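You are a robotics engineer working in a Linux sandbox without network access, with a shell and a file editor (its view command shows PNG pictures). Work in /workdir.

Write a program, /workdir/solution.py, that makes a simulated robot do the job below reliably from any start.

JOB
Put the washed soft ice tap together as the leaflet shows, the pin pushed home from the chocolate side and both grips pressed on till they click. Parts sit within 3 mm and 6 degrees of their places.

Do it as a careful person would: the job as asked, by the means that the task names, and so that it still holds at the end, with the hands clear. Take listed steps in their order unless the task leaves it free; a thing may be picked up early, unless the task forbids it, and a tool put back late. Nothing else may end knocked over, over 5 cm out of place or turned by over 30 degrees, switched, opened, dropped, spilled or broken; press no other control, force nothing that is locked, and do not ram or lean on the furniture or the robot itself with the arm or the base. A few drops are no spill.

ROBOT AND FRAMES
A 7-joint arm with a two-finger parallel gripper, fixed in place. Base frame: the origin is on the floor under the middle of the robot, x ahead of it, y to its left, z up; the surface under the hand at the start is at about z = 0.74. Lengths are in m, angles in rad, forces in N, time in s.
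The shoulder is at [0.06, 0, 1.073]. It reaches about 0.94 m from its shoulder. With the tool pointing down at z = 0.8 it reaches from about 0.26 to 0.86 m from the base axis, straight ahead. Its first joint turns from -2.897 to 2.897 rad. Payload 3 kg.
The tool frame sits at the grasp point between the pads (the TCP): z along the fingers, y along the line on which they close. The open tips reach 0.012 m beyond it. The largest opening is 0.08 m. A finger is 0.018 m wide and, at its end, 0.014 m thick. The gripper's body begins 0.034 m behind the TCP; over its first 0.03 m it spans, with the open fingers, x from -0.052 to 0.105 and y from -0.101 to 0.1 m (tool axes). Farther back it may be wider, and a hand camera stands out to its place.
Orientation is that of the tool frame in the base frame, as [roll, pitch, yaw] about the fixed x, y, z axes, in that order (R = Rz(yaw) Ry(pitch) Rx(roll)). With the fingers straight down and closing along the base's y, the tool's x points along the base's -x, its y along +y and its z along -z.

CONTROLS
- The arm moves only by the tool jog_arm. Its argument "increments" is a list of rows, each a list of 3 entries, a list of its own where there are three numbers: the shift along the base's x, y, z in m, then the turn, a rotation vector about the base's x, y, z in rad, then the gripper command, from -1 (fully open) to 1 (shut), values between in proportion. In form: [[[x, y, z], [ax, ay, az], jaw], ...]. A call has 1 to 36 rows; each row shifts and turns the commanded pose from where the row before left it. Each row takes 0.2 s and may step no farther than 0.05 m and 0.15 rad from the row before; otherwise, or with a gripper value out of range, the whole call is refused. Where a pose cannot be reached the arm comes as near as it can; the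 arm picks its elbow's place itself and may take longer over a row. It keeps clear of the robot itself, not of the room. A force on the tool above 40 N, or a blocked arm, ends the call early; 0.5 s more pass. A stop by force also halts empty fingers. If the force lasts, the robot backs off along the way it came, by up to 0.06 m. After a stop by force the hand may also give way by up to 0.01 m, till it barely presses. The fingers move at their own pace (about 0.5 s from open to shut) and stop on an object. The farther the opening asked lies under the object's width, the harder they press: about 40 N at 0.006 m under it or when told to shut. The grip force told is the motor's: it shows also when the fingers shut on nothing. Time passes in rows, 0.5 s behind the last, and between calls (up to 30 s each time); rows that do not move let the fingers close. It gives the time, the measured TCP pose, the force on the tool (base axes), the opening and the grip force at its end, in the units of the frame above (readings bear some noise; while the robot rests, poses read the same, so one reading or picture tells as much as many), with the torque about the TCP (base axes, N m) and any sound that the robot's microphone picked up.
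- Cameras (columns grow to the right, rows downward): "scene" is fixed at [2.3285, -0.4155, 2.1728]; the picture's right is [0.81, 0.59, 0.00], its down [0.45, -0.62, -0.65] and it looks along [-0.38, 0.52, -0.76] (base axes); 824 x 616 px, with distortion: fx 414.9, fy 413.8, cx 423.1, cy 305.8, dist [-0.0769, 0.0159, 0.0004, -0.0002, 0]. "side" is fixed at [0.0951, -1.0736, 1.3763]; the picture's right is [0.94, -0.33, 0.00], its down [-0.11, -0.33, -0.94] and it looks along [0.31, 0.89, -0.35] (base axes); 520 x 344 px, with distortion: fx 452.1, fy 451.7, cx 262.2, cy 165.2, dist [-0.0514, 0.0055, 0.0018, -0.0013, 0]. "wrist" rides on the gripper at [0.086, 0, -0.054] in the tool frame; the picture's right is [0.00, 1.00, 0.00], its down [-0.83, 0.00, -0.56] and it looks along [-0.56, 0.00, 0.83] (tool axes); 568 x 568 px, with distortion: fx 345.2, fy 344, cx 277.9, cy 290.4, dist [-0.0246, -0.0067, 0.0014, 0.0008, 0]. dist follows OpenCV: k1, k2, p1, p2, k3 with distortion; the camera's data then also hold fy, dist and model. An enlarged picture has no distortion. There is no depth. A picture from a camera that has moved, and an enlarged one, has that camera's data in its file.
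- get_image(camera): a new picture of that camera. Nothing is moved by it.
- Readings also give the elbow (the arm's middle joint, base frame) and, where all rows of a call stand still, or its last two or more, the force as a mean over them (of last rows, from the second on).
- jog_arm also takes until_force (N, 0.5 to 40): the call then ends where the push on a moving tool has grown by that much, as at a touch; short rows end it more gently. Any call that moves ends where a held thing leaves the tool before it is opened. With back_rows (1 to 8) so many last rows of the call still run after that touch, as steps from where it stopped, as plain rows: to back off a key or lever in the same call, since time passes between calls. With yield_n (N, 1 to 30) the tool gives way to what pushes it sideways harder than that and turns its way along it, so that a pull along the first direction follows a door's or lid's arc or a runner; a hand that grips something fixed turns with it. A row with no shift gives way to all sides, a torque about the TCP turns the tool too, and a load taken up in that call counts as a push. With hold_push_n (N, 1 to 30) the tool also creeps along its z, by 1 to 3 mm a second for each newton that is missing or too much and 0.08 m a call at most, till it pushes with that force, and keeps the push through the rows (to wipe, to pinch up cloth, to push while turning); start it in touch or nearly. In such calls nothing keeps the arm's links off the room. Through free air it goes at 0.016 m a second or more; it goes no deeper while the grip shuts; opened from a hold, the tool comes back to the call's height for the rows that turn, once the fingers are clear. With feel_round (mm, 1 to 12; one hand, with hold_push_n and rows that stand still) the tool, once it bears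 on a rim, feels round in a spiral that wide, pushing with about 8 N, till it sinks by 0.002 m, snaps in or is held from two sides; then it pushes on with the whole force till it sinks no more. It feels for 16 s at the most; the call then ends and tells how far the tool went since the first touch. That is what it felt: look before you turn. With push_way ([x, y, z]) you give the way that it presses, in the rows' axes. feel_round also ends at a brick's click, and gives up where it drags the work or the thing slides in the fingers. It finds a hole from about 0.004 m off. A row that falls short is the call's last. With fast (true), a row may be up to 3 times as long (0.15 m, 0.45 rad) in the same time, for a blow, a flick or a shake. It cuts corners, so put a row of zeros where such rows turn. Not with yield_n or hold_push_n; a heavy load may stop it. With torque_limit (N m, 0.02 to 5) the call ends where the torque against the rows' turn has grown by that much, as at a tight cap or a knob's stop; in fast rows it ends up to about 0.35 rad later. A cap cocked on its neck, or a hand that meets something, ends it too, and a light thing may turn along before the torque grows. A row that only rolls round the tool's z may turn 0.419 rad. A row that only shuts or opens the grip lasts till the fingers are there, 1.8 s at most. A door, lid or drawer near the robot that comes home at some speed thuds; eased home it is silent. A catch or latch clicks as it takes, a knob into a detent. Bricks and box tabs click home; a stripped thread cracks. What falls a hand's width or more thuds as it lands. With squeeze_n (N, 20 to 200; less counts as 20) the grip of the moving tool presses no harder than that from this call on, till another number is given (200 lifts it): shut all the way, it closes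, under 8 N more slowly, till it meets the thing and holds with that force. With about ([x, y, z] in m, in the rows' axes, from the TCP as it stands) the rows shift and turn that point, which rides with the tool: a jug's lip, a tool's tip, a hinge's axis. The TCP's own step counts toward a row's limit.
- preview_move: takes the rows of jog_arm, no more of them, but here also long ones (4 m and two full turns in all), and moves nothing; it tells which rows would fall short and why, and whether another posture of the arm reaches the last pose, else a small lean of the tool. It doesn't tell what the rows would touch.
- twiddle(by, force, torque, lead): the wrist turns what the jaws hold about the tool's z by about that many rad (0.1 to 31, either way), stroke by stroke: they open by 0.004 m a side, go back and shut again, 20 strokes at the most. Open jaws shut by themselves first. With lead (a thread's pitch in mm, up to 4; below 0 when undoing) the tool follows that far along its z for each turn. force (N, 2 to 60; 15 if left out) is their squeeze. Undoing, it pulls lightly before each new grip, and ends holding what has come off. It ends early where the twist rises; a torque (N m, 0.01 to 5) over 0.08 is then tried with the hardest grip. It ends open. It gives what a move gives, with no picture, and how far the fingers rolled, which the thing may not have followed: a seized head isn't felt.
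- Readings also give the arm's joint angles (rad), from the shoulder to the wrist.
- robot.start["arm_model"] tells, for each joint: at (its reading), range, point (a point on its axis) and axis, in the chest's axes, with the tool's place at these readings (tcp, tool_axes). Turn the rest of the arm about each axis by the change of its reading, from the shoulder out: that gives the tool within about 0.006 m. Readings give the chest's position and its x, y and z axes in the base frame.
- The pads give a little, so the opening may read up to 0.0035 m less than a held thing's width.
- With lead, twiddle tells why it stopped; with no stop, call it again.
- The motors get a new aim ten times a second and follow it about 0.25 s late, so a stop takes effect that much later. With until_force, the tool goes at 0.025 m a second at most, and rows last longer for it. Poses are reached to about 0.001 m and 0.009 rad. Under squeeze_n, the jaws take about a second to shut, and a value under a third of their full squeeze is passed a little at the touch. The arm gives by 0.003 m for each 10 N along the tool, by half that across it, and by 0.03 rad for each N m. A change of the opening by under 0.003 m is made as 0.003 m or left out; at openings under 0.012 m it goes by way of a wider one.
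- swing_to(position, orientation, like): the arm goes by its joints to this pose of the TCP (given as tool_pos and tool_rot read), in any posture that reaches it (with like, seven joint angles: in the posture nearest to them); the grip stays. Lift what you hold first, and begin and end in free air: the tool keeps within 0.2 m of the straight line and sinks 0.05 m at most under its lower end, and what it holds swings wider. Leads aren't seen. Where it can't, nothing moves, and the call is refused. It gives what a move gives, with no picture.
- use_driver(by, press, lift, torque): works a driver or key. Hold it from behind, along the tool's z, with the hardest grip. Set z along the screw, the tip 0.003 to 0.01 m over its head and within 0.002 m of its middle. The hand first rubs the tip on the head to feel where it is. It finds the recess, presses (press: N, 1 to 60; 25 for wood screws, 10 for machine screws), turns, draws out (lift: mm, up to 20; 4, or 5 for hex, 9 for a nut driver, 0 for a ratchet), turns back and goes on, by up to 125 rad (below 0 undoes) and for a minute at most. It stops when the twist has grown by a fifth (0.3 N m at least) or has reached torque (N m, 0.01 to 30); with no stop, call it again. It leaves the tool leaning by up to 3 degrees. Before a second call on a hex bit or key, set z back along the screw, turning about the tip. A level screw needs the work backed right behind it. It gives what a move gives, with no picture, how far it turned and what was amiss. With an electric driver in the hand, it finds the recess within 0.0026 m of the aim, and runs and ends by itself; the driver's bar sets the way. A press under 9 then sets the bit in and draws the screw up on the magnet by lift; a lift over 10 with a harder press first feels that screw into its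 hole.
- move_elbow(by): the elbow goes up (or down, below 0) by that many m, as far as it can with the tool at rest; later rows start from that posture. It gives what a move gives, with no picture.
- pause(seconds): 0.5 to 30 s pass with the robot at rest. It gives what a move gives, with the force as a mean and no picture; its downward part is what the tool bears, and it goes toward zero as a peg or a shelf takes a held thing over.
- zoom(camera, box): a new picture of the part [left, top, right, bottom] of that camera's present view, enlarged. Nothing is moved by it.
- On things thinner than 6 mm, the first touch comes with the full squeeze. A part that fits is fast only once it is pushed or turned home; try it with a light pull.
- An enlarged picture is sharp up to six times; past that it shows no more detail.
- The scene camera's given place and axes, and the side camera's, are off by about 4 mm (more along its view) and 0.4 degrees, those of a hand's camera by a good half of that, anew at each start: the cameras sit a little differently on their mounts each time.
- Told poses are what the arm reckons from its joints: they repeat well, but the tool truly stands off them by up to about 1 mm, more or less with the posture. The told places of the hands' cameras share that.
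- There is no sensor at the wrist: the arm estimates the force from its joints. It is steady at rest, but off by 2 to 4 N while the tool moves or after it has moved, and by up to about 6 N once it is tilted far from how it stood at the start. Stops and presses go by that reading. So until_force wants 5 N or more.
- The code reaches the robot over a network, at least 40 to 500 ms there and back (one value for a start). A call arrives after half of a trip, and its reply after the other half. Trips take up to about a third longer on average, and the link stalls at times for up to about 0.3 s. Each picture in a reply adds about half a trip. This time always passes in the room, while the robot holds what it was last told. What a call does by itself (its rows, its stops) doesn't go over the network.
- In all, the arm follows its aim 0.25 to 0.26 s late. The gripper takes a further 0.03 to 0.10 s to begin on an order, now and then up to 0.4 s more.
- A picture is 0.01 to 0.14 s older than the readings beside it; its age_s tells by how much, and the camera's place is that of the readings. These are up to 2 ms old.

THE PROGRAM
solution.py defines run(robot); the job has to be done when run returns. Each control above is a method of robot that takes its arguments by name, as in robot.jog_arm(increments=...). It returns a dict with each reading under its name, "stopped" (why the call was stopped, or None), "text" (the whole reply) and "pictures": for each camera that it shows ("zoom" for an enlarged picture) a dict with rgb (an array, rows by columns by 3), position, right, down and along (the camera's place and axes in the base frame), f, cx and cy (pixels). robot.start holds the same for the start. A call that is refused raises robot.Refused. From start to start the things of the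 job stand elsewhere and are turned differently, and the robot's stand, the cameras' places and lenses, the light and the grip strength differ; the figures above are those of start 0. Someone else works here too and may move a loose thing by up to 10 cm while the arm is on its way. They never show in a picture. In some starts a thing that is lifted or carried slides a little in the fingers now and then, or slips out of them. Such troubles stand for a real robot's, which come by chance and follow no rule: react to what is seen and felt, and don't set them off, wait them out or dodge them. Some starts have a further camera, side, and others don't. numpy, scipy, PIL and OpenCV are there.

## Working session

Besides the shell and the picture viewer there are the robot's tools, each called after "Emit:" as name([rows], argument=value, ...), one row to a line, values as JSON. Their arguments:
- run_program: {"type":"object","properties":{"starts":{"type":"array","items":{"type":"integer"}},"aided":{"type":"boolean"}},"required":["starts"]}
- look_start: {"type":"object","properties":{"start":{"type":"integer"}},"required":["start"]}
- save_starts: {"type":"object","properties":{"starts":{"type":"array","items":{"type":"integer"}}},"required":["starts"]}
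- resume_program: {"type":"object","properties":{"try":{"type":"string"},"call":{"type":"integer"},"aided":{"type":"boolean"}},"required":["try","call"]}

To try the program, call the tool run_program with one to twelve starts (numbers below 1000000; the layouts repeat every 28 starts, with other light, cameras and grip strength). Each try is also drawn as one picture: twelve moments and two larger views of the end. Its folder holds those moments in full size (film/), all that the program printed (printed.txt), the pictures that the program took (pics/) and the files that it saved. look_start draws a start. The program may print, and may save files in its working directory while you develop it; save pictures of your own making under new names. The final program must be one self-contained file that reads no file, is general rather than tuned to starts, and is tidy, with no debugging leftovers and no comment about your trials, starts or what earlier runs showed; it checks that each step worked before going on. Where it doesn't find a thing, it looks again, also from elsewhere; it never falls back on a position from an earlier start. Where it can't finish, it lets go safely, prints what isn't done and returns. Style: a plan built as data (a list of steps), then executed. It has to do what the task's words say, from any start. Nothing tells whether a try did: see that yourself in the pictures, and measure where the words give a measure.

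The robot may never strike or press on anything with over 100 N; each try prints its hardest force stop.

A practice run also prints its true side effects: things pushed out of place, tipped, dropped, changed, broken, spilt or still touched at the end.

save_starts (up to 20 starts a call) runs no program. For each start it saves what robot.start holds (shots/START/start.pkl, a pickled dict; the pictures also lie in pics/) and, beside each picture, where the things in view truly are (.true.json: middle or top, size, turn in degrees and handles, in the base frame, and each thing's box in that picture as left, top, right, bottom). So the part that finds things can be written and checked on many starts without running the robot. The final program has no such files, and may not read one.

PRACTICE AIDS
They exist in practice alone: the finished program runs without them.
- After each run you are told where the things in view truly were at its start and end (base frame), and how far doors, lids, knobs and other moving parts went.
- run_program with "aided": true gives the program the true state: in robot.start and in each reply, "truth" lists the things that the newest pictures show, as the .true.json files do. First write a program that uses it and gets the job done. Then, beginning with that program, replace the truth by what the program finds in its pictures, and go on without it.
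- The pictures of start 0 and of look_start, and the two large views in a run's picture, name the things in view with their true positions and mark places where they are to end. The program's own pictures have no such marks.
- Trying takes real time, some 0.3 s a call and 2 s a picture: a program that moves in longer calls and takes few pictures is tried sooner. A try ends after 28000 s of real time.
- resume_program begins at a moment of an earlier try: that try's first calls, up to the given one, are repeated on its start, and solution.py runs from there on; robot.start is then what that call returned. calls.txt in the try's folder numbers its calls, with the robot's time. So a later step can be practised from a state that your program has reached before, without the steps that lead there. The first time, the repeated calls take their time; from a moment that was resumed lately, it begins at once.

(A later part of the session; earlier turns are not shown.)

```bash
cd /workdir && cat src/g_scene.py
```

```text
# ---------------------------------------------------------------- what stands where


def placed(things):
    return [(thing.kind.shape, thing.at) for thing in things]


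def find_standing(views, kind, level, known, guesses):
    """The pose of a big thing that stands on the table, be it one of the guesses, and how well its edges agree."""
    shape, maps = kind.shape, [evidence(view, known) for view in views]
    places = [place for view, colours in zip(views, maps)
              for place, area, _ in blobs(view, colours[kind.colour], level + shape.middle[2] / 2, 12 * MM)[:3]
              if area > 0.12 * shape.mean_outline and 0.4 < np.linalg.norm(place[:2]) < 1.15]
    steps = 0.35 * shape.radius * np.array([-1, 0, 1])
    seeds = [shift((place[0] + x, place[1] + y, level)) @ spin(Z, yaw)
             for place, x, y, yaw in itertools.product(places, steps, steps, range(0, 360, 20))]
    if kind is LEAFLET:
        seeds = [seed for seed in seeds if angle(seed[:3, 1], seed[:3, 3] * (1, 1, 0)) < 1.0]
    poses = []
    if seeds:
        poses, scores = colour_search(views, maps, shape, seeds, 4)
        poses = poses[scores > max(0.6 * scores[0], 0.08)]
    if kind.colour == BLUE and len(poses):
        poses = np.array([at @ spin(Z, yaw) for at in poses for yaw in range(0, 360, 90)])
        poses = poses[distinct(shape, poses, -np.arange(len(poses), dtype=float), 8)]
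    poses = [at for at in [*poses, *guesses] if any(view.contains(view.project(at[:3, 3]), -60) for view in views)]
    return best_fit(views, shape, poses, (12, 9, 6, 4, 2.5), ON_THE_TABLE, blockers=known)


@dataclass(eq=False)
class Hold:
    """A part between the fingers: its pose in the tool's frame, the opening that it gave, and whether it sits true."""
    kind: Kind
    at: np.ndarray
    width: float
    sure: bool


class Scene:
    """What is known of the things on the table, and the moves that go by it."""

    def __init__(self, arm):
        self.arm, self.kinematics = arm, arm.kinematics
        self.things, self.seated, self.forgotten, self.overview, self.free_places = [], {}, [], [], []
        self.table, self.correction = 0.74, np.eye(4)
        self.held, self.wary, self.rounds, self.surveys = None, True, 0, 0
        self.tint = USUAL_TINT

    def the(self, kind):
        return next((thing for thing in self.things if thing.kind is kind), None)

    def others(self, *things):
        return placed(thing for thing in self.things if thing not in things)

    def loose(self, kind):
        return [thing for thing in self.things if thing.kind is kind and thing not in self.seated.values()]

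    def missing(self):
        kinds = list(PARTS)
        for thing in [*self.things, self.held]:
            if thing and thing.kind in kinds:
                kinds.remove(thing.kind)
        return kinds

    def note(self, kind, at):
        """Note where a big thing stands; what is seated in the block goes with it."""
        thing = self.the(kind)
        if thing is None:
            self.things.append(Thing(kind, at))
            return
        if kind is BLOCK:
            for part in self.seated.values():
                part.at = at @ inverse(thing.at) @ part.at
        thing.at = at

    def note_seated(self, step, at):
        self.seated[step] = Thing(step.kind, at)
        self.things.append(self.seated[step])

    def forget(self, thing):
        self.things.remove(thing)
        self.seated = {step: part for step, part in self.seated.items() if part is not thing}

    def obstacles(self, *but):
        """While a part's place is in doubt, the whole table counts as high as the tallest part."""
        return Obstacles(self.table + (0.08 if self.wary else 0), self.others(*but))

    @property
    def load(self):
        return None if self.held is None else apply(self.held.at, self.held.kind.shape.cloud[::6])

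    def route(self, goal, joints):
        return find_route(self.kinematics, self.obstacles(), self.arm.joints, goal, joints, self.arm.width, self.load)

    def follow(self, route):
        for tool, posture in route:
            self.arm.swing(tool, posture)

    def travel(self, goal, joints):
        """Swing to a pose on a route that is clear of everything known."""
        route = self.route(goal, joints)
        if route is None:
            raise Trouble("no clear way for the arm")
        self.follow(route)

    def view(self, middle=None, radius=0.0, of_load=False):
        """A picture from where the hand is, enlarged round a place if one is given."""
        rim = None if middle is None else middle + radius * np.vstack([np.eye(3), -np.eye(3)]) @ self.camera[:3, :3].T
        view = View(self.arm.picture(rim), self.tint)
        self.align([view])
        view.blockers = [(fingers_shape(round(self.arm.width, 3)), self.arm.tool)]
        if self.held and not of_load:
            view.blockers.append((self.held.kind.shape, self.arm.tool @ self.held.at))
        return view

    def align(self, views):
        """Give the views the camera's true pose, as well as it is known."""
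        for view in views:
            view.pose = nudge(view.told, -self.arm.bias) @ self.correction

    @property
    def camera(self):
        return self.arm.tool @ self.arm.mount

    def aimed_at(self, target, distance, bearing, tilt):
        """The tool pose whose camera looks at the target along this bearing, so far off the vertical."""
        along = heading(bearing) * np.sin(tilt) - Z * np.cos(tilt)
        down = heading(bearing) * np.cos(tilt) + Z * np.sin(tilt)
        return frame(along, down, target - distance * along) @ inverse(self.arm.mount)

    def look(self, target, radius, distance, earlier=(), along=None, subject=()):
        """Take a picture of a place from a free line of sight that differs from earlier ones, or lies along a way."""
        choices = list(itertools.product((1, 1.3), np.radians(np.arange(0, 360, 22.5)), np.radians((15, 30, 42, 54))))
        tools = np.array([self.aimed_at(target, far * distance, bearing, tilt) for far, bearing, tilt in choices])
        eyes = (tools @ self.arm.mount)[:, :3, 3]
        postures, margins = self.kinematics.postures(tools)
        merits = 2 * np.minimum(margins, 0.3) - 0.12 * np.abs(postures - self.arm.joints).sum(1)
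        merits -= [2 * (far - 1) + abs(tilt - 0.6) for far, _, tilt in choices]
        if earlier:
            merits += 3 * np.min([np.minimum(angle(eyes - target, view.eye - target), 1.0) for view in earlier], 0)
        if along is not None:
            merits -= 3 * angle(target - eyes, along)
        obstacles, others = self.obstacles(), self.others(*subject)
        usable = (margins > 0.08) & (tools[:, 2, 3] > self.table + 0.08)
        usable &= obstacles.hand_gaps(tools, self.arm.width, self.load) > 20 * MM
        usable &= obstacles.link_gaps(*self.kinematics.forward(postures)[1:]) > 15 * MM
        probes = target + 0.3 * radius * np.vstack([X, -X, Y, -Y, Z / 2, 0 * Z])
        for k in np.flatnonzero(usable):
            merits[k] -= sum(4 * shape.hides(at, eyes[k], probes).mean() for shape, at in others
                             if np.linalg.norm(at[:3, 3] - target) < shape.radius + distance)
        for k in sorted(np.flatnonzero(usable), key=lambda k: -merits[k])[:3]:
            with suppress(Trouble):
                self.travel(tools[k], postures[k])
                return self.view(target, radius)
        raise Trouble("no place to look from")

    def look_over(self, bearing):
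        """A picture of the whole table at this bearing, from high up."""
        for reach, tilt in ((0.65, 17), (0.6, 20), (0.55, 25)):
            target = self.kinematics.shoulder * (1, 1, 0) + reach * heading(bearing) + self.table * Z
            tool = self.aimed_at(target, 0.48, bearing, np.radians(tilt))
            postures, margins = self.kinematics.postures([tool])
            if margins[0] > 0.05:
                with suppress(Trouble):
                    self.travel(tool, postures[0])
                    self.overview.append(self.view())
                    return

    def bearing(self, place):
        way = np.asarray(place) - self.kinematics.shoulder
        return np.arctan2(way[..., 1], way[..., 0])

    def first_bearing(self):
        """Where the blue boards show in the first pictures; failing that, where the hand is."""
        places = []
        for picture in self.arm.robot.start["pictures"].values():
            view = View(picture)
            places += [place for place, area, _ in blobs(view, view.colours[BLUE] - 0.5, self.table, 20 * MM)
                       if 0.004 < area < 0.04 and 0.4 < np.linalg.norm(place[:2]) < 0.95]
        bearings = self.bearing(places or [self.arm.tool[:3, 3]])
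        return (bearings.min() + bearings.max()) / 2

    def take_tint(self):
        """Note the table's hues, as the overview shows them round the blue boards."""
        hues = []
        for view in self.overview:
            warm, rich, light = view.hues
            boards = cv2.dilate(cv2.erode(view.colours[BLUE], np.ones((15, 15))), np.ones((121, 121))) > 0.9
            hues.append(np.dstack([warm, rich])[boards & (warm + rich > 0.25) & (light > -0.15)])
        if sum(map(len, hues)) > 3000:
            self.tint = np.median(np.vstack(hues), 0) - (0.01, 0.02)
            for view in self.overview:
                view.tint = self.tint
                del view.colours

    def find_fixture(self, *kinds):
        """Place, by the overview, that one of these big things whose edges agree best; tell its kind, if any."""
        known = placed(thing for thing in self.things if thing.kind not in kinds)
        guesses = [thing.at for thing in self.things if thing.kind in kinds]
        found = [(*find_standing(self.overview, kind, self.table, known, guesses), kind) for kind in kinds]
        at, quality, kind = max(found, key=lambda result: result[1])
        if quality < 0.3:
            return None
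        self.things = [thing for thing in self.things if thing.kind is kind or thing.kind not in kinds]
        self.note(kind, at)
        return kind

    def find_block(self):
        """Find the block and the leaflet, which are alike in colour; tell whether the block shows well."""
        for kind in (BLOCK, LEAFLET, BLOCK, LEAFLET):
            self.find_fixture(kind)
        block = self.the(BLOCK)
        return block and agreement(self.overview, BLOCK.shape, block.at, 1.5, self.others(block)) > 0.42

    def survey(self):
        """Look the table over till the block is found, and then to both sides of it."""
        first = self.bearing(self.the(BLOCK).middle) if self.free_places else self.first_bearing()
        self.overview, self.wary = [], True
        self.surveys += 1
        if not self.held:
            self.arm.jaws(14 * MM)
        for offset in (0, 0.45, -0.45, 0.9, -0.9, 1.35, -1.35):
            self.look_over(first + offset + (0.1, 0, -0.1)[self.surveys % 3])
            self.take_tint()
            if self.find_block():
                break
        if not self.the(BLOCK):
            raise Trouble("the tap block is nowhere to be seen")
        middle = self.bearing(self.the(BLOCK).middle)
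        for bearing in middle + np.array([0, 0.42, -0.42]):
            if np.abs(self.bearing([view.eye for view in self.overview]) - bearing).min() > 0.2:
                self.look_over(bearing)
        self.take_tint()
        self.find_block()

    def measure_block(self):
        """Look at the block from all round, which also shows how the camera truly sits on the hand."""
        block, views = self.the(BLOCK), []
        for _ in range(5):
            views.append(self.look(apply(block.at, (0, 0, 0.085)), 0.085, 0.24, views, subject=[block]))
            views[-1].blockers += placed(self.seated.values())
        self.correction = np.eye(4)
        self.align(views)
        result = calibrate(views, BLOCK.shape, block.at)
        if result is None:
            raise Trouble("the tap block doesn't look as it should")
        self.note(BLOCK, result[0])
        self.correction = result[1]
        self.table = block.at[2, 3]
        self.align(self.overview)
        self.find_fixture(LEAFLET)
        self.find_fixture(VALVE_BOARD if self.find_fixture(LEVER_BOARD, VALVE_BOARD) is LEVER_BOARD else LEVER_BOARD)

    def check_block(self, view):
        """Correct the block's pose by a picture, if that shows enough of it."""
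        block = self.the(BLOCK)
        points = BLOCK.shape.lines(block.at, view.eye, [*view.blockers, *self.others(block)])[0]
        if np.sum(view.contains(view.project(points), 10)) < 100:
            return
        starts = [block.at @ shift((x * MM, y * MM, 0)) @ spin(Z, yaw)
                  for yaw in (0, -4, 4) for x, y in ((0, 0), (5, 0), (-5, 0), (0, 5), (0, -5))]
        at, quality = best_fit([view], BLOCK.shape, starts, (4, 3, 2, 1.2, 0.7, 0.4),
                               spring((2, 2, 0.4), (0.1, 0.1, 1)), blockers=self.others(block), enough=0.7)
        if quality < 0.55:
            raise Trouble("the tap block is no longer where it was")
        self.note(BLOCK, at)

    def examine(self, kind, place, guesses=()):
        """Look at a place, on the table or on top of the block, from two sides; note and return the part there."""
        floors, reach = (BLOCK_TOPS, 34 * MM) if place[2] > self.table + 0.09 else ([0], 22 * MM)
        places = np.vstack([grid(np.r_[place[:2], self.table + floor * MM], reach, 3 * MM) for floor in floors])
        views, place = [], places.mean(0) + 0.03 * Z
        known = placed(thing for thing in self.things if thing.kind.colour != BLUE)
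        for needed in (0.45, 0.58):
            views.append(self.look(place, kind.shape.radius + reach + 8 * MM, 0.22, views))
            at, quality = recognise(views, kind, places, known, False, ())
            if quality < 0.75 and (quality > 0.3 or guesses):
                other, better = recognise(views, kind, places, known, True, guesses)
                if better > quality + 0.1:
                    at, quality = other, better - 0.08
            if quality < needed:
                return None
            kind = lever_flavour(views, at, known) if kind in LEVERS else kind
            if quality - 0.5 * max(0.5 - colour_share(views, kind.shape, at, known), 0) < needed:
                return None
            guesses = [shift(far * MM * unit(place - views[0].eye)) @ at for far in (0, -4, 4, -8, 8, -12, 12)]
        part = Thing(kind, at)
        if kind not in self.missing() or self.taken(part.middle) or overlaps(kind.shape, at, known):
            return None
        self.things.append(part)
        return part

    def taken(self, place):
        """Whether a part that is already known fills this place."""
        return any(np.linalg.norm(thing.middle - place) < 14 * MM
                   or thing.kind.shape.distance(apply(inverse(thing.at), [place]))[0] < -4 * MM
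                   for thing in self.things if thing.kind in PARTS)

    def look_about(self):
        """A new overview from nearer by: pictures of the table all round the block, each time from elsewhere."""
        middle, self.overview = self.the(BLOCK).at[:3, 3], []
        self.rounds += 1
        radius = (0.14, 0.22, 0.32)[self.rounds % 3]
        for bearing in self.bearing(middle) + 0.4 * self.rounds + np.radians([0, 60, 120, 180, 240, 300]):
            with suppress(Trouble):
                self.overview.append(self.look(middle + radius * heading(bearing), 0.4, 0.38))

    def follow_up(self, leads):
        """Examine these places, given with a kind and guesses at the pose, while such a part is missing."""
        for kind, place, guesses in leads:
            if kind in self.missing() and not self.taken(place):
                with suppress(Trouble):
                    self.examine(kind, place, guesses)

    def find_parts(self):
        """Search for the loose parts: where they last lay, where the overview seems to show them, and on the block."""
        block = self.the(BLOCK).at
        places = grid(block[:3, 3], 0.55, 4 * MM)
        reach = np.linalg.norm((places - self.kinematics.shoulder)[:, :2], axis=1)
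        places = places[(reach > 0.25) & (reach < 0.97)]
        self.follow_up((part.kind, part.middle, [part.at]) for part in self.forgotten)
        self.forgotten = []
        for attempt in range(3):
            if not self.missing():
                break
            if attempt:
                self.look_about()
            known = placed(thing for thing in self.things if thing.kind.colour != BLUE)
            found = suggestions(self.overview, self.missing(), places, known)
            self.follow_up((kind, place, []) for _, kind, place in found)
            if attempt < 2:
                tops = apply(block, MM * np.array([(x, 0, DECK) for x in ((-28, 28), (0,))[attempt]]))
                self.follow_up((kind, top, []) for kind in dict.fromkeys(self.missing()) for top in tops)
        self.wary = False

    def take_stock(self):
        """Find out where everything is."""
        self.forgotten += [part for kind in dict.fromkeys(PARTS) for part in self.loose(kind)]
        self.things = [thing for thing in self.things if thing not in self.forgotten]
        self.survey()
        self.measure_block()
        self.free_places = self.find_free_places()
        self.find_parts()

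    def find_free_places(self):
        """Places near the robot, rated by the bare table that the overview shows round them."""
        places, foot = [], self.kinematics.shoulder * (1, 1, 0) + self.table * Z
        for reach, offset in itertools.product((0.41, 0.45, 0.49, 0.53), np.linspace(-0.8, 0.8, 11)):
            outward, shares = heading(self.bearing(self.the(BLOCK).middle) + offset), [0]
            patch = grid(foot + (reach - 0.035) * outward, 0.1, 0.01)
            for view in self.overview:
                pixels = view.project(patch)
                shares.append(np.mean(sample(view.colours[WOOD], pixels[None])[0] * view.contains(pixels)))
            places.append((foot + reach * outward, 2.5 * max(shares) - 0.3 * abs(offset) - abs(reach - 0.47)))
        return places

    def free_place(self, *but):
        """The best place to set a part down."""
        tree = self.obstacles(*but).tree
        return max(self.free_places, key=lambda row: row[1] + 10 * min(tree.query(row[0])[0], 0.14))[0]
```

```bash
cd /workdir && cat src/j_work.py
```

```text
# ---------------------------------------------------------------- doing the steps


@dataclass(frozen=True, eq=False)
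class Goal:
    """Poses to bring a part to by a straight run, at a price: in its seat, so far short of home, or on the table."""
    ends: np.ndarray
    run: np.ndarray
    price: float
    short: float = None


LEVER_LAYS = (([np.eye(4)], 3), ([spin(Y, 10), spin(Y, -10)], 3.5), ([spin(Y, 92), spin(Y, -92), spin(X, 94)], 6))
LAYS = {  # attitudes in which a part may be set down, with their price
    VALVE: (([spin(X, 90)], 3),),
    VANILLA: LEVER_LAYS,
    CHOCOLATE: LEVER_LAYS,
    PIN: (([spin(X, 92)], 3),),
    GRIP: (([np.eye(4)], 3), ([spin(X, 88)], 3.5), ([spin(X, 103)], 4), ([spin(X, 180)], 7))}
OVERRUN = 5 * MM  # a part that goes so far past home has missed its seat
SLIDES = [shift((x * MM, 0, z * MM)) @ spin(Y, pitch) for pitch in (0, -8, 8, -18, 18, -32, 32)
          for x, z in ((0, 0), (0, 5), (5, 0), (-5, 0), (0, -5), (0, 10), (7, 7), (-7, 7), (0, 18))]
ASIDES = np.array([(0, 0), (1, 0), (-1, 0), (0, 1), (0, -1), (2, 0), (-2, 0), (0, 2), (0, -2)])


def is_square(kind, tool):
    """Whether this hold is true enough for the seat: a lever's flanks have to lie on the pads."""
    return kind.turned or float(abs(tool[0, 1])) > 0.9


def seat_goals(step, block):
    """The goals in a step's seat, for this pose of the block."""
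    home, way = block @ step.home, block[:3, :3] @ step.way
    return [Goal(spun(step.kind, shift(step.clearance * Z - short * way) @ home), (step.lead - short) * way,
                 (short > 0) + short / 0.06, short) for short in step.rests]


class Fitter:
    """Carries out the steps of the plan, by what it sees and feels."""

    def __init__(self, robot):
        self.arm = Arm(robot)
        self.scene, self.kinematics = Scene(self.arm), self.arm.kinematics
        self.stale, self.neared = True, False
        self.spoilt, self.fetched, self.pressed = set(), [], set()

    def carry_out(self, step):
        self.spoilt, self.fetched, troubles = set(), [], 0
        for _ in range(30):
            try:
                if self.advance(step):
                    return
            except (Trouble, ValueError, IndexError) as trouble:
                print(f"{step.words}: {trouble}")
                self.recover()
                troubles += 1
                if troubles > 6:
                    break
        raise Trouble("it wouldn't work")

    def advance(self, step):
        """Do the next thing that the step calls for; tell whether it is done."""
        if self.stale:
            self.scene.take_stock()
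            self.stale = False
        elif isinstance(step, Nearing):
            return self.neared or self.draw_near(step)
        elif self.scene.held:
            self.put(step)
        elif step not in self.scene.seated and self.scene.loose(step.kind):
            self.pick(step)
        elif step not in self.scene.seated:
            self.scene.note_seated(step, self.seat(step)[0])  # it lies nowhere else, so the seat is looked at next
        elif self.is_home(step) and (step in self.pressed or not step.clicks):
            return True
        else:
            self.push(step)
        return False

    def recover(self):
        """Note what the fingers still hold, and get the hand up and away."""
        if self.arm.empty:
            self.scene.held = None
        self.stale = True
        with suppress(Trouble):
            self.rise()

    def rise(self):
        arm, scene = self.arm, self.scene
        if scene.the(BLOCK) and arm.tool[2, 3] < scene.table + 0.25:
            scene.wary = False
            scene.look_over(scene.bearing(arm.tool[:3, 3]))

    def awkwardness(self, block):
        """The price of bringing levers and pin home, each in one go, with the block at this pose."""
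        things, total = placed([Thing(BLOCK, block), *self.scene.loose(LEAFLET)]), 0
        for step in FITTINGS:
            if step.kind in (*LEVERS, PIN):
                obstacles, goal, limit = Obstacles(self.scene.table, things), seat_goals(step, block)[0], 8
                for grasp in grasps(step.kind):
                    if grasp.cost < limit - 0.3 and is_square(step.kind, grasp.tool):
                        reach = reach_to_put(self.kinematics, obstacles, goal.ends, goal.run, grasp, limit - grasp.cost)
                        limit = grasp.cost + reach.cost if reach else limit
                total += limit
            things.append((step.kind.shape, block @ step.home))
        return total

    def handier_place(self, step):
        """A pose for the block that makes the work much easier and crowds nothing, or None."""
        scene, block = self.scene, self.scene.the(BLOCK)
        best, limit = None, self.awkwardness(block.at) - 3
        cloud = scene.obstacles(block).cloud
        for side, share in itertools.product((0, -0.6, 0.6), (0, -1, 1, -0.5, 0.5)):
            way = -step.distance * heading(scene.bearing(block.middle) + side)
            target = nudge(block.at, np.r_[way, share * np.radians(step.degrees) * Z])
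            gap = min(BLOCK.shape.distance(apply(inverse(at), cloud)).min() for at in between(block.at, target, 4))
            price = 0.2 * abs(share) + 0.25 * max(3 - gap / MM, 0)
            price += self.awkwardness(target) if price < limit else 0
            if price < limit:
                best, limit = target, price
        return best

    def draw_near(self, step):
        """If it is worth while, take the block by its middle lug and slide it to a handier place."""
        arm, scene, block = self.arm, self.scene, self.scene.the(BLOCK)
        target, tools, opening = self.handier_place(step), block.at @ LUG_HOLDS, LUG_WIDTH + 6 * MM
        reach = target is not None and best_reach(
            self.kinematics, scene.obstacles(), [(opening, tools, None), (opening, backed(tools, STANDOFF), None)],
            prices=100 * LUG_HOLDS[:, 2, 3])
        if not reach:
            return True
        hold = inverse(block.at) @ reach.tool
        arm.jaws(opening)
        scene.travel(reach.entry, reach.joints)
        scene.check_block(scene.view(apply(block.at, 85 * MM * Z), 90 * MM))
        if not self.close_on(block.at @ hold, LUG_WIDTH, 2.5 * MM):
            self.let_go(opening)
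            raise Trouble("the fingers missed the block")
        self.neared = True
        arm.jog(target @ hold, 2 * MM)
        arm.jog(arm.tool)
        moved = arm.tool @ inverse(hold)
        scene.note(BLOCK, frame(Z, moved[:3, 1], np.r_[moved[:2, 3], scene.table]))
        self.let_go(opening)
        scene.measure_block()
        return True

    def seat(self, step):
        """The part's pose at home and its way there, in the base frame."""
        block = self.scene.the(BLOCK).at
        return block @ step.home, block[:3, :3] @ step.way

    def table_goals(self, step, part=None):
        """The ways to set a part down at a free place, but for the one in which it lies there already."""
        scene, shape = self.scene, step.kind.shape
        place, home = scene.free_place(part), self.seat(step)[0]
        fitted = pose(turn((scene.bearing(place) - scene.bearing(home[:3, 3])) * Z) @ home[:3, :3])
        for faces, price in LAYS[step.kind]:
            if part and part in self.fetched and min(angle(face[2, :3], part.at[2, :3]) for face in faces) < 0.3:
                continue
            ends = []
            for face, yaw in itertools.product(faces, (0, -45, 45, -90, 90)):
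                if abs(face[2, 2]) < 0.5 and step.kind is not PIN:
                    bearing = scene.bearing(place) + np.pi - np.arctan2(face[1, 2], face[0, 2])
                else:
                    bearing = np.arctan2(*(fitted @ inverse(face))[[1, 0], 0])
                end = spin(Z, yaw + np.degrees(bearing)) @ face
                end[:3, 3] = place - apply(end, shape.middle) * (1, 1, 0) - apply(end, shape.corners)[:, 2].min() * Z
                if yaw == 0 or abs(face[2, 2]) < 0.99 or not step.kind.turned:
                    ends.append(spun(step.kind, end))
            yield Goal(np.vstack(ends), -30 * MM * Z, price)

    def last_goal(self):
        """The way to set the held part down just as it is held, with the fingers pointing down."""
        hold = self.scene.held
        length = max(apply(hold.at, hold.kind.shape.corners)[:, 2].max(), TIP + 3 * MM)
        return Goal(shift(self.scene.free_place() + length * Z) @ SPINS @ spin(X, 180) @ hold.at, -30 * MM * Z, 20)

    def pick(self, step):
        """Take up the part that is easiest to bring to the seat, be it by way of a free place."""
        scene, best, limit = self.scene, None, np.inf
        for skew in (0, 18, 35):
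            for part in scene.loose(step.kind):
                obstacles = scene.obstacles(part)
                for goal in seat_goals(step, scene.the(BLOCK).at) * (skew == 0) + [*self.table_goals(step, part)]:
                    holds = [grasp for grasp in grasps(step.kind) if grasp not in self.spoilt
                             and (goal.short is None or is_square(step.kind, grasp.tool))]
                    price = goal.price + skew / 10
                    move = plan_move(self.kinematics, obstacles, part, holds, goal.ends, goal.run, limit - price, skew)
                    if move:
                        best, limit = (part, *move[:2]), price + sum(item.cost for item in move)
        if best is None:
            self.spoilt.clear()
            raise Trouble(f"the {step.kind.name} can't be taken where it lies")
        self.grasp(*best)
        if not self.arm.jog(shift(LIFT * Z) @ self.arm.aim, 4 * MM, until_force=15):
            raise Trouble(f"lifting the {step.kind.name} was {self.arm.stopped}")
        self.check_hold()

    def grasp(self, part, grasp, reach):
        """Make sure that the part is still there, and close the fingers on it."""
        arm, scene, shape = self.arm, self.scene, part.kind.shape
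        self.spoilt.add(grasp)
        arm.jaws(reach.opening)
        scene.travel(reach.entry, reach.joints)
        view = scene.view(part.middle, shape.radius + 5 * MM)
        at, quality = best_fit([view], shape, [part.at], (3, 2, 1.2, 0.7, 0.4), spring((1.5, 1.5, 0.5), (1, 1, 2)),
                               blockers=scene.others(part))
        if quality < 0.45:
            scene.forget(part)
            raise Trouble(f"the {part.kind.name} is no longer where it was")
        tool = at @ inverse(part.at) @ reach.tool
        scene.forget(part)
        if not self.close_on(tool, grasp.width, (8 if reach.askew else 2.5) * MM):
            self.let_go(reach.opening)
            raise Trouble(f"the fingers missed the {part.kind.name}")
        error = (inverse(arm.tool) @ tool)[:3, 3] * (1, 0, 1)
        scene.held = Hold(part.kind, shift(error) @ inverse(grasp.tool), arm.width,
                          is_square(part.kind, grasp.tool) and not reach.askew)
        self.spoilt.remove(grasp)

    def close_on(self, tool, width, excess):
        """Feel the way to a pose and shut the fingers; tell whether they hold a thing of about this width."""
        arm = self.arm
        if arm.jog(backed(tool, 30 * MM), 4 * MM, until_force=10):
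            arm.jog(tool, 1.5 * MM, until_force=8)
        if np.linalg.norm(difference(tool, arm.tool)[:3]) > 3 * MM:
            return False
        arm.jaws(0)
        return -2.5 * MM < arm.width + MM - width < excess

    def ease(self, way):
        """Take the load off an arm that is being held back from its aim along this way."""
        lag = difference(self.arm.aim, self.arm.tool)[:3] @ way
        if lag > 1.5 * MM:
            self.arm.jog(shift((0.5 * MM - lag) * way) @ self.arm.aim)

    def let_go(self, opening):
        """Open the fingers and draw them back."""
        self.arm.jaws(opening)
        self.scene.held = None
        self.arm.jog(backed(self.arm.aim, RETREAT), 5 * MM)

    def check_hold(self):
        """See how the part sits in the fingers, in which it may have slid."""
        arm, hold = self.arm, self.scene.held
        if arm.empty:
            raise Trouble(f"the {hold.kind.name} has slipped out of the fingers")
        shape, tool = hold.kind.shape, arm.tool
        view = self.scene.view(apply(tool @ hold.at, shape.middle), shape.radius + 10 * MM, of_load=True)
        droop = 0.7 + np.linalg.norm(apply(hold.at, shape.middle)) / (20 * MM)
        at, quality = best_fit([view], shape, [tool @ hold.at], (3, 2, 1.2, 0.7, 0.4),
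                               spring((0.6, 0.3, 0.6), (0.3, droop, 0.3), tool[:3, :3]), tool[:3, 3])
        firm = abs(arm.width - hold.width) < MM
        roll = 0.3 if firm else 5
        slides = [tool @ slide @ hold.at for slide in SLIDES]
        slid, better = best_fit([view], shape, slides if quality < 0.7 else slides[:1], (4, 3, 2, 1.2, 0.7, 0.4),
                                spring((4, 0.3, 4), (roll, 8, roll), tool[:3, :3]), tool[:3, 3], enough=0.85)
        needed = 0.64 if len(self.fetched) < 3 else 0.4
        if better > max(quality + 0.18, 0.55):
            at, quality, needed = slid, better, needed + 0.18
        hold.at = inverse(tool) @ at
        hold.sure &= firm and quality > needed

    def put(self, step):
        """Bring the held part to its seat or, where the hold doesn't allow that, set it down; stop if it slides."""
        scene, hold = self.scene, self.scene.held
        grasp, obstacles = Grasp(inverse(hold.at), hold.width + MM, 0), scene.obstacles()
        goals = seat_goals(step, scene.the(BLOCK).at) * hold.sure + [*self.table_goals(step), self.last_goal()]
        options = [(goal, reach_to_put(self.kinematics, obstacles, goal.ends, goal.run, grasp)) for goal in goals]
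        for goal, reach in sorted((pair for pair in options if pair[1]), key=lambda pair: pair[0].price + pair[1].cost):
            route = scene.route(reach.entry, reach.joints)
            if route:
                scene.follow(route)
                self.check_hold()
                if pose_distances(hold.kind.shape, inverse(grasp.tool)[None], hold.at, hold.kind.turned)[0] < 6 * MM:
                    if goal.short is None:
                        self.set_down(reach.tool @ inverse(grasp.tool), reach.opening)
                    elif hold.sure:
                        self.insert(step, goal.short, reach.opening)
                return
        raise Trouble(f"the {hold.kind.name} can't be put anywhere as it is held")

    def set_down(self, end, opening):
        """Lower the held part till it meets the table, let go, and see how it has come to lie."""
        arm, scene, hold = self.arm, self.scene, self.scene.held
        tool = end @ inverse(hold.at)
        lowest = apply(tool, hand_corners(opening))[:, 2].min() - scene.table
        if arm.jog(shift(8 * MM * Z) @ tool, 3 * MM, until_force=8):
            arm.jog(shift(-min(lowest - MM, 6 * MM) * Z) @ tool, 0.7 * MM, until_force=6)
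        if arm.tool[2, 3] - tool[2, 3] > 15 * MM:
            arm.jog(shift(30 * MM * Z) @ tool, 5 * MM)
            raise Trouble(f"the {hold.kind.name} met something above the table")
        self.ease(-Z)
        self.let_go(opening)
        part = scene.examine(hold.kind, apply(end, hold.kind.shape.middle))
        self.stale = part is None
        self.fetched.append(part)

    def insert(self, step, short, opening):
        """Bring the held part into its seat; where it catches, try a little to the side."""
        arm, scene, hold = self.arm, self.scene, self.scene.held
        scene.check_block(scene.view(apply(scene.the(BLOCK).at, 85 * MM * Z), 90 * MM))
        home, way = self.seat(step)
        home = hold.kind.nearest(home, arm.tool @ hold.at)
        across = scene.the(BLOCK).at[:3, 1 if step.kind is PIN else 0]
        before = shift(-(step.depth + 5 * MM) * way)
        self.pressed.discard(step)
        for aside in step.play * ASIDES @ [across, np.cross(across, way)]:
            end = shift(aside + step.clearance * Z) @ home @ inverse(hold.at)
            if not arm.jog(before @ end, 3 * MM, until_force=10):
                break
            end = shift(self.miss(way)) @ end
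            if arm.jog(before @ end):
                left = self.press(step, end, short)
                entered = -OVERRUN < left < max(short + 4 * MM, 0.3 * step.depth)
                if (step in self.pressed if step.clicks else entered) or arm.empty:
                    return self.leave(step, opening)
            arm.jog(before @ end, 3 * MM)
            self.check_hold()
            if not hold.sure:
                break
        arm.jog(shift(-step.lead * way) @ end, 3 * MM)
        hold.sure = False
        print(f"{step.words}: the {hold.kind.name} won't go in as it is held")

    def miss(self, way):
        """By how much the arm misses its aim across this way, at the held part's leading end."""
        arm, hold = self.arm, self.scene.held
        corners = apply(hold.at, hold.kind.shape.corners)
        ahead = apply(arm.tool, corners) @ way
        lead = corners[ahead > ahead.max() - 1.5 * MM].mean(0)
        miss = apply(arm.aim, lead) - apply(arm.tool, lead)
        miss -= (miss @ way) * way
        return miss * ramp(np.linalg.norm(miss), 0.4 * MM, MM)

    def press(self, step, end, short=0.0):
        """Push the held part along its way till it stops, clicks or is far enough; tell how far it is from home."""
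        arm, way = self.arm, self.seat(step)[1]
        for past in [step.over, 2.4 * step.over] if step.clicks else [-short or step.over]:
            arm.heard = ""
            free = arm.jog(shift(past * way) @ end, MM, until_force=step.force)
            self.ease(way)
            left = (end[:3, 3] - arm.tool[:3, 3]) @ way
            if step.clicks and ("snap" in arm.heard or (not free and not arm.empty and abs(left) < 2.5 * MM)):
                self.pressed.add(step)
            if step in self.pressed or not free or left < -1.5 * MM:
                break
        return left

    def leave(self, step, opening):
        """Let go of the held part in its seat."""
        arm, scene = self.arm, self.scene
        if step.clearance:
            arm.jog(shift(-0.7 * step.clearance * Z) @ arm.aim)
        scene.note_seated(step, arm.tool @ scene.held.at)
        self.let_go(opening)

    def is_home(self, step):
        """See where the part is in its seat; tell whether that is home."""
        scene, part, shape = self.scene, self.scene.seated[step], step.kind.shape
        cloud = apply(part.at, shape.cloud)
        middle = np.median(cloud[BLOCK.shape.distance(apply(inverse(scene.the(BLOCK).at), cloud)) > 0], 0)
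        views = []
        for _ in range(3):
            views.append(scene.look(middle, 80 * MM, 0.2, views, subject=[part]))
            scene.check_block(views[-1])
            home, way = self.seat(step)
            home = part.kind.nearest(home, part.at)
            short = np.clip((home[:3, 3] - part.at[:3, 3]) @ way, 0, None)
            starts = [shift(-back * way) @ home for back in (short, *np.arange(0, step.depth + 5 * MM, 5 * MM))]
            stiffness = spring(np.abs(step.way) * 4 + 0.7, (4 if step.kind in (*LEVERS, GRIP) else 1, 1, 1),
                               scene.the(BLOCK).at[:3, :3])
            at, quality = best_fit(views, shape, starts, (3, 2, 1.2, 0.7, 0.4), stiffness, blockers=scene.others(part),
                                   enough=0.75)
            if quality > 0.55:
                part.at = at
                error = difference(part.kind.nearest(at, home), home)
                if np.linalg.norm(error[:3]) < 2.2 * MM and np.linalg.norm(error[3:]) < np.radians(4):
                    return True
                if len(views) > 1:
                    return False
        scene.forget(part)
        raise Trouble(f"the {part.kind.name} isn't in its seat")

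    def push(self, step):
        """Take hold of a part that is in its seat, and bring it home, or as far toward it as that hold allows."""
        scene, part = self.scene, self.scene.seated[step]
        home, way = self.seat(step)
        home, obstacles = part.kind.nearest(home, part.at), scene.obstacles(part)
        best, limit = None, np.inf
        for short in step.rests:
            for grasp in grasps(part.kind):
                price = grasp.cost + 3 * (short > 0) + short / 0.03
                if grasp not in self.spoilt and (short == 0 or short + 10 * MM < (home - part.at)[:3, 3] @ way):
                    end = shift(-short * way) @ home
                    reach = reach_to_take(self.kinematics, obstacles, part, grasp, limit - price, end)
                    if reach:
                        best, limit = (grasp, reach, short), price + reach.cost
        if best is None:
            raise Trouble(f"the {part.kind.name} can't be reached in its seat")
        grasp, reach, short = best
        self.grasp(part, grasp, reach)
        home = part.kind.nearest(home, self.arm.tool @ scene.held.at)
        self.press(step, shift(step.clearance * Z) @ home @ inverse(scene.held.at), short)
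        self.leave(step, reach.opening)

    def finish(self):
        """Leave nothing in the fingers, and the hand clear of the work."""
        arm, scene = self.arm, self.scene
        with suppress(Trouble):
            for _ in range(3):
                if scene.held:
                    scene.held.sure = False
                    self.put(next(step for step in FITTINGS if step.kind is scene.held.kind))
        if scene.held:
            arm.jog(shift((scene.table - arm.tool[2, 3]) * Z) @ arm.aim, 2 * MM, until_force=6)
            self.let_go(arm.width + 8 * MM)
        with suppress(Trouble):
            self.rise()


def run(robot):
    fitter, done = Fitter(robot), []
    for step in PLAN:
        try:
            fitter.carry_out(step)
        except Trouble:
            print("Not done:", "; ".join(other.words for other in FITTINGS if other is step or other not in done))
            break
        done.append(step)
    fitter.finish()
```

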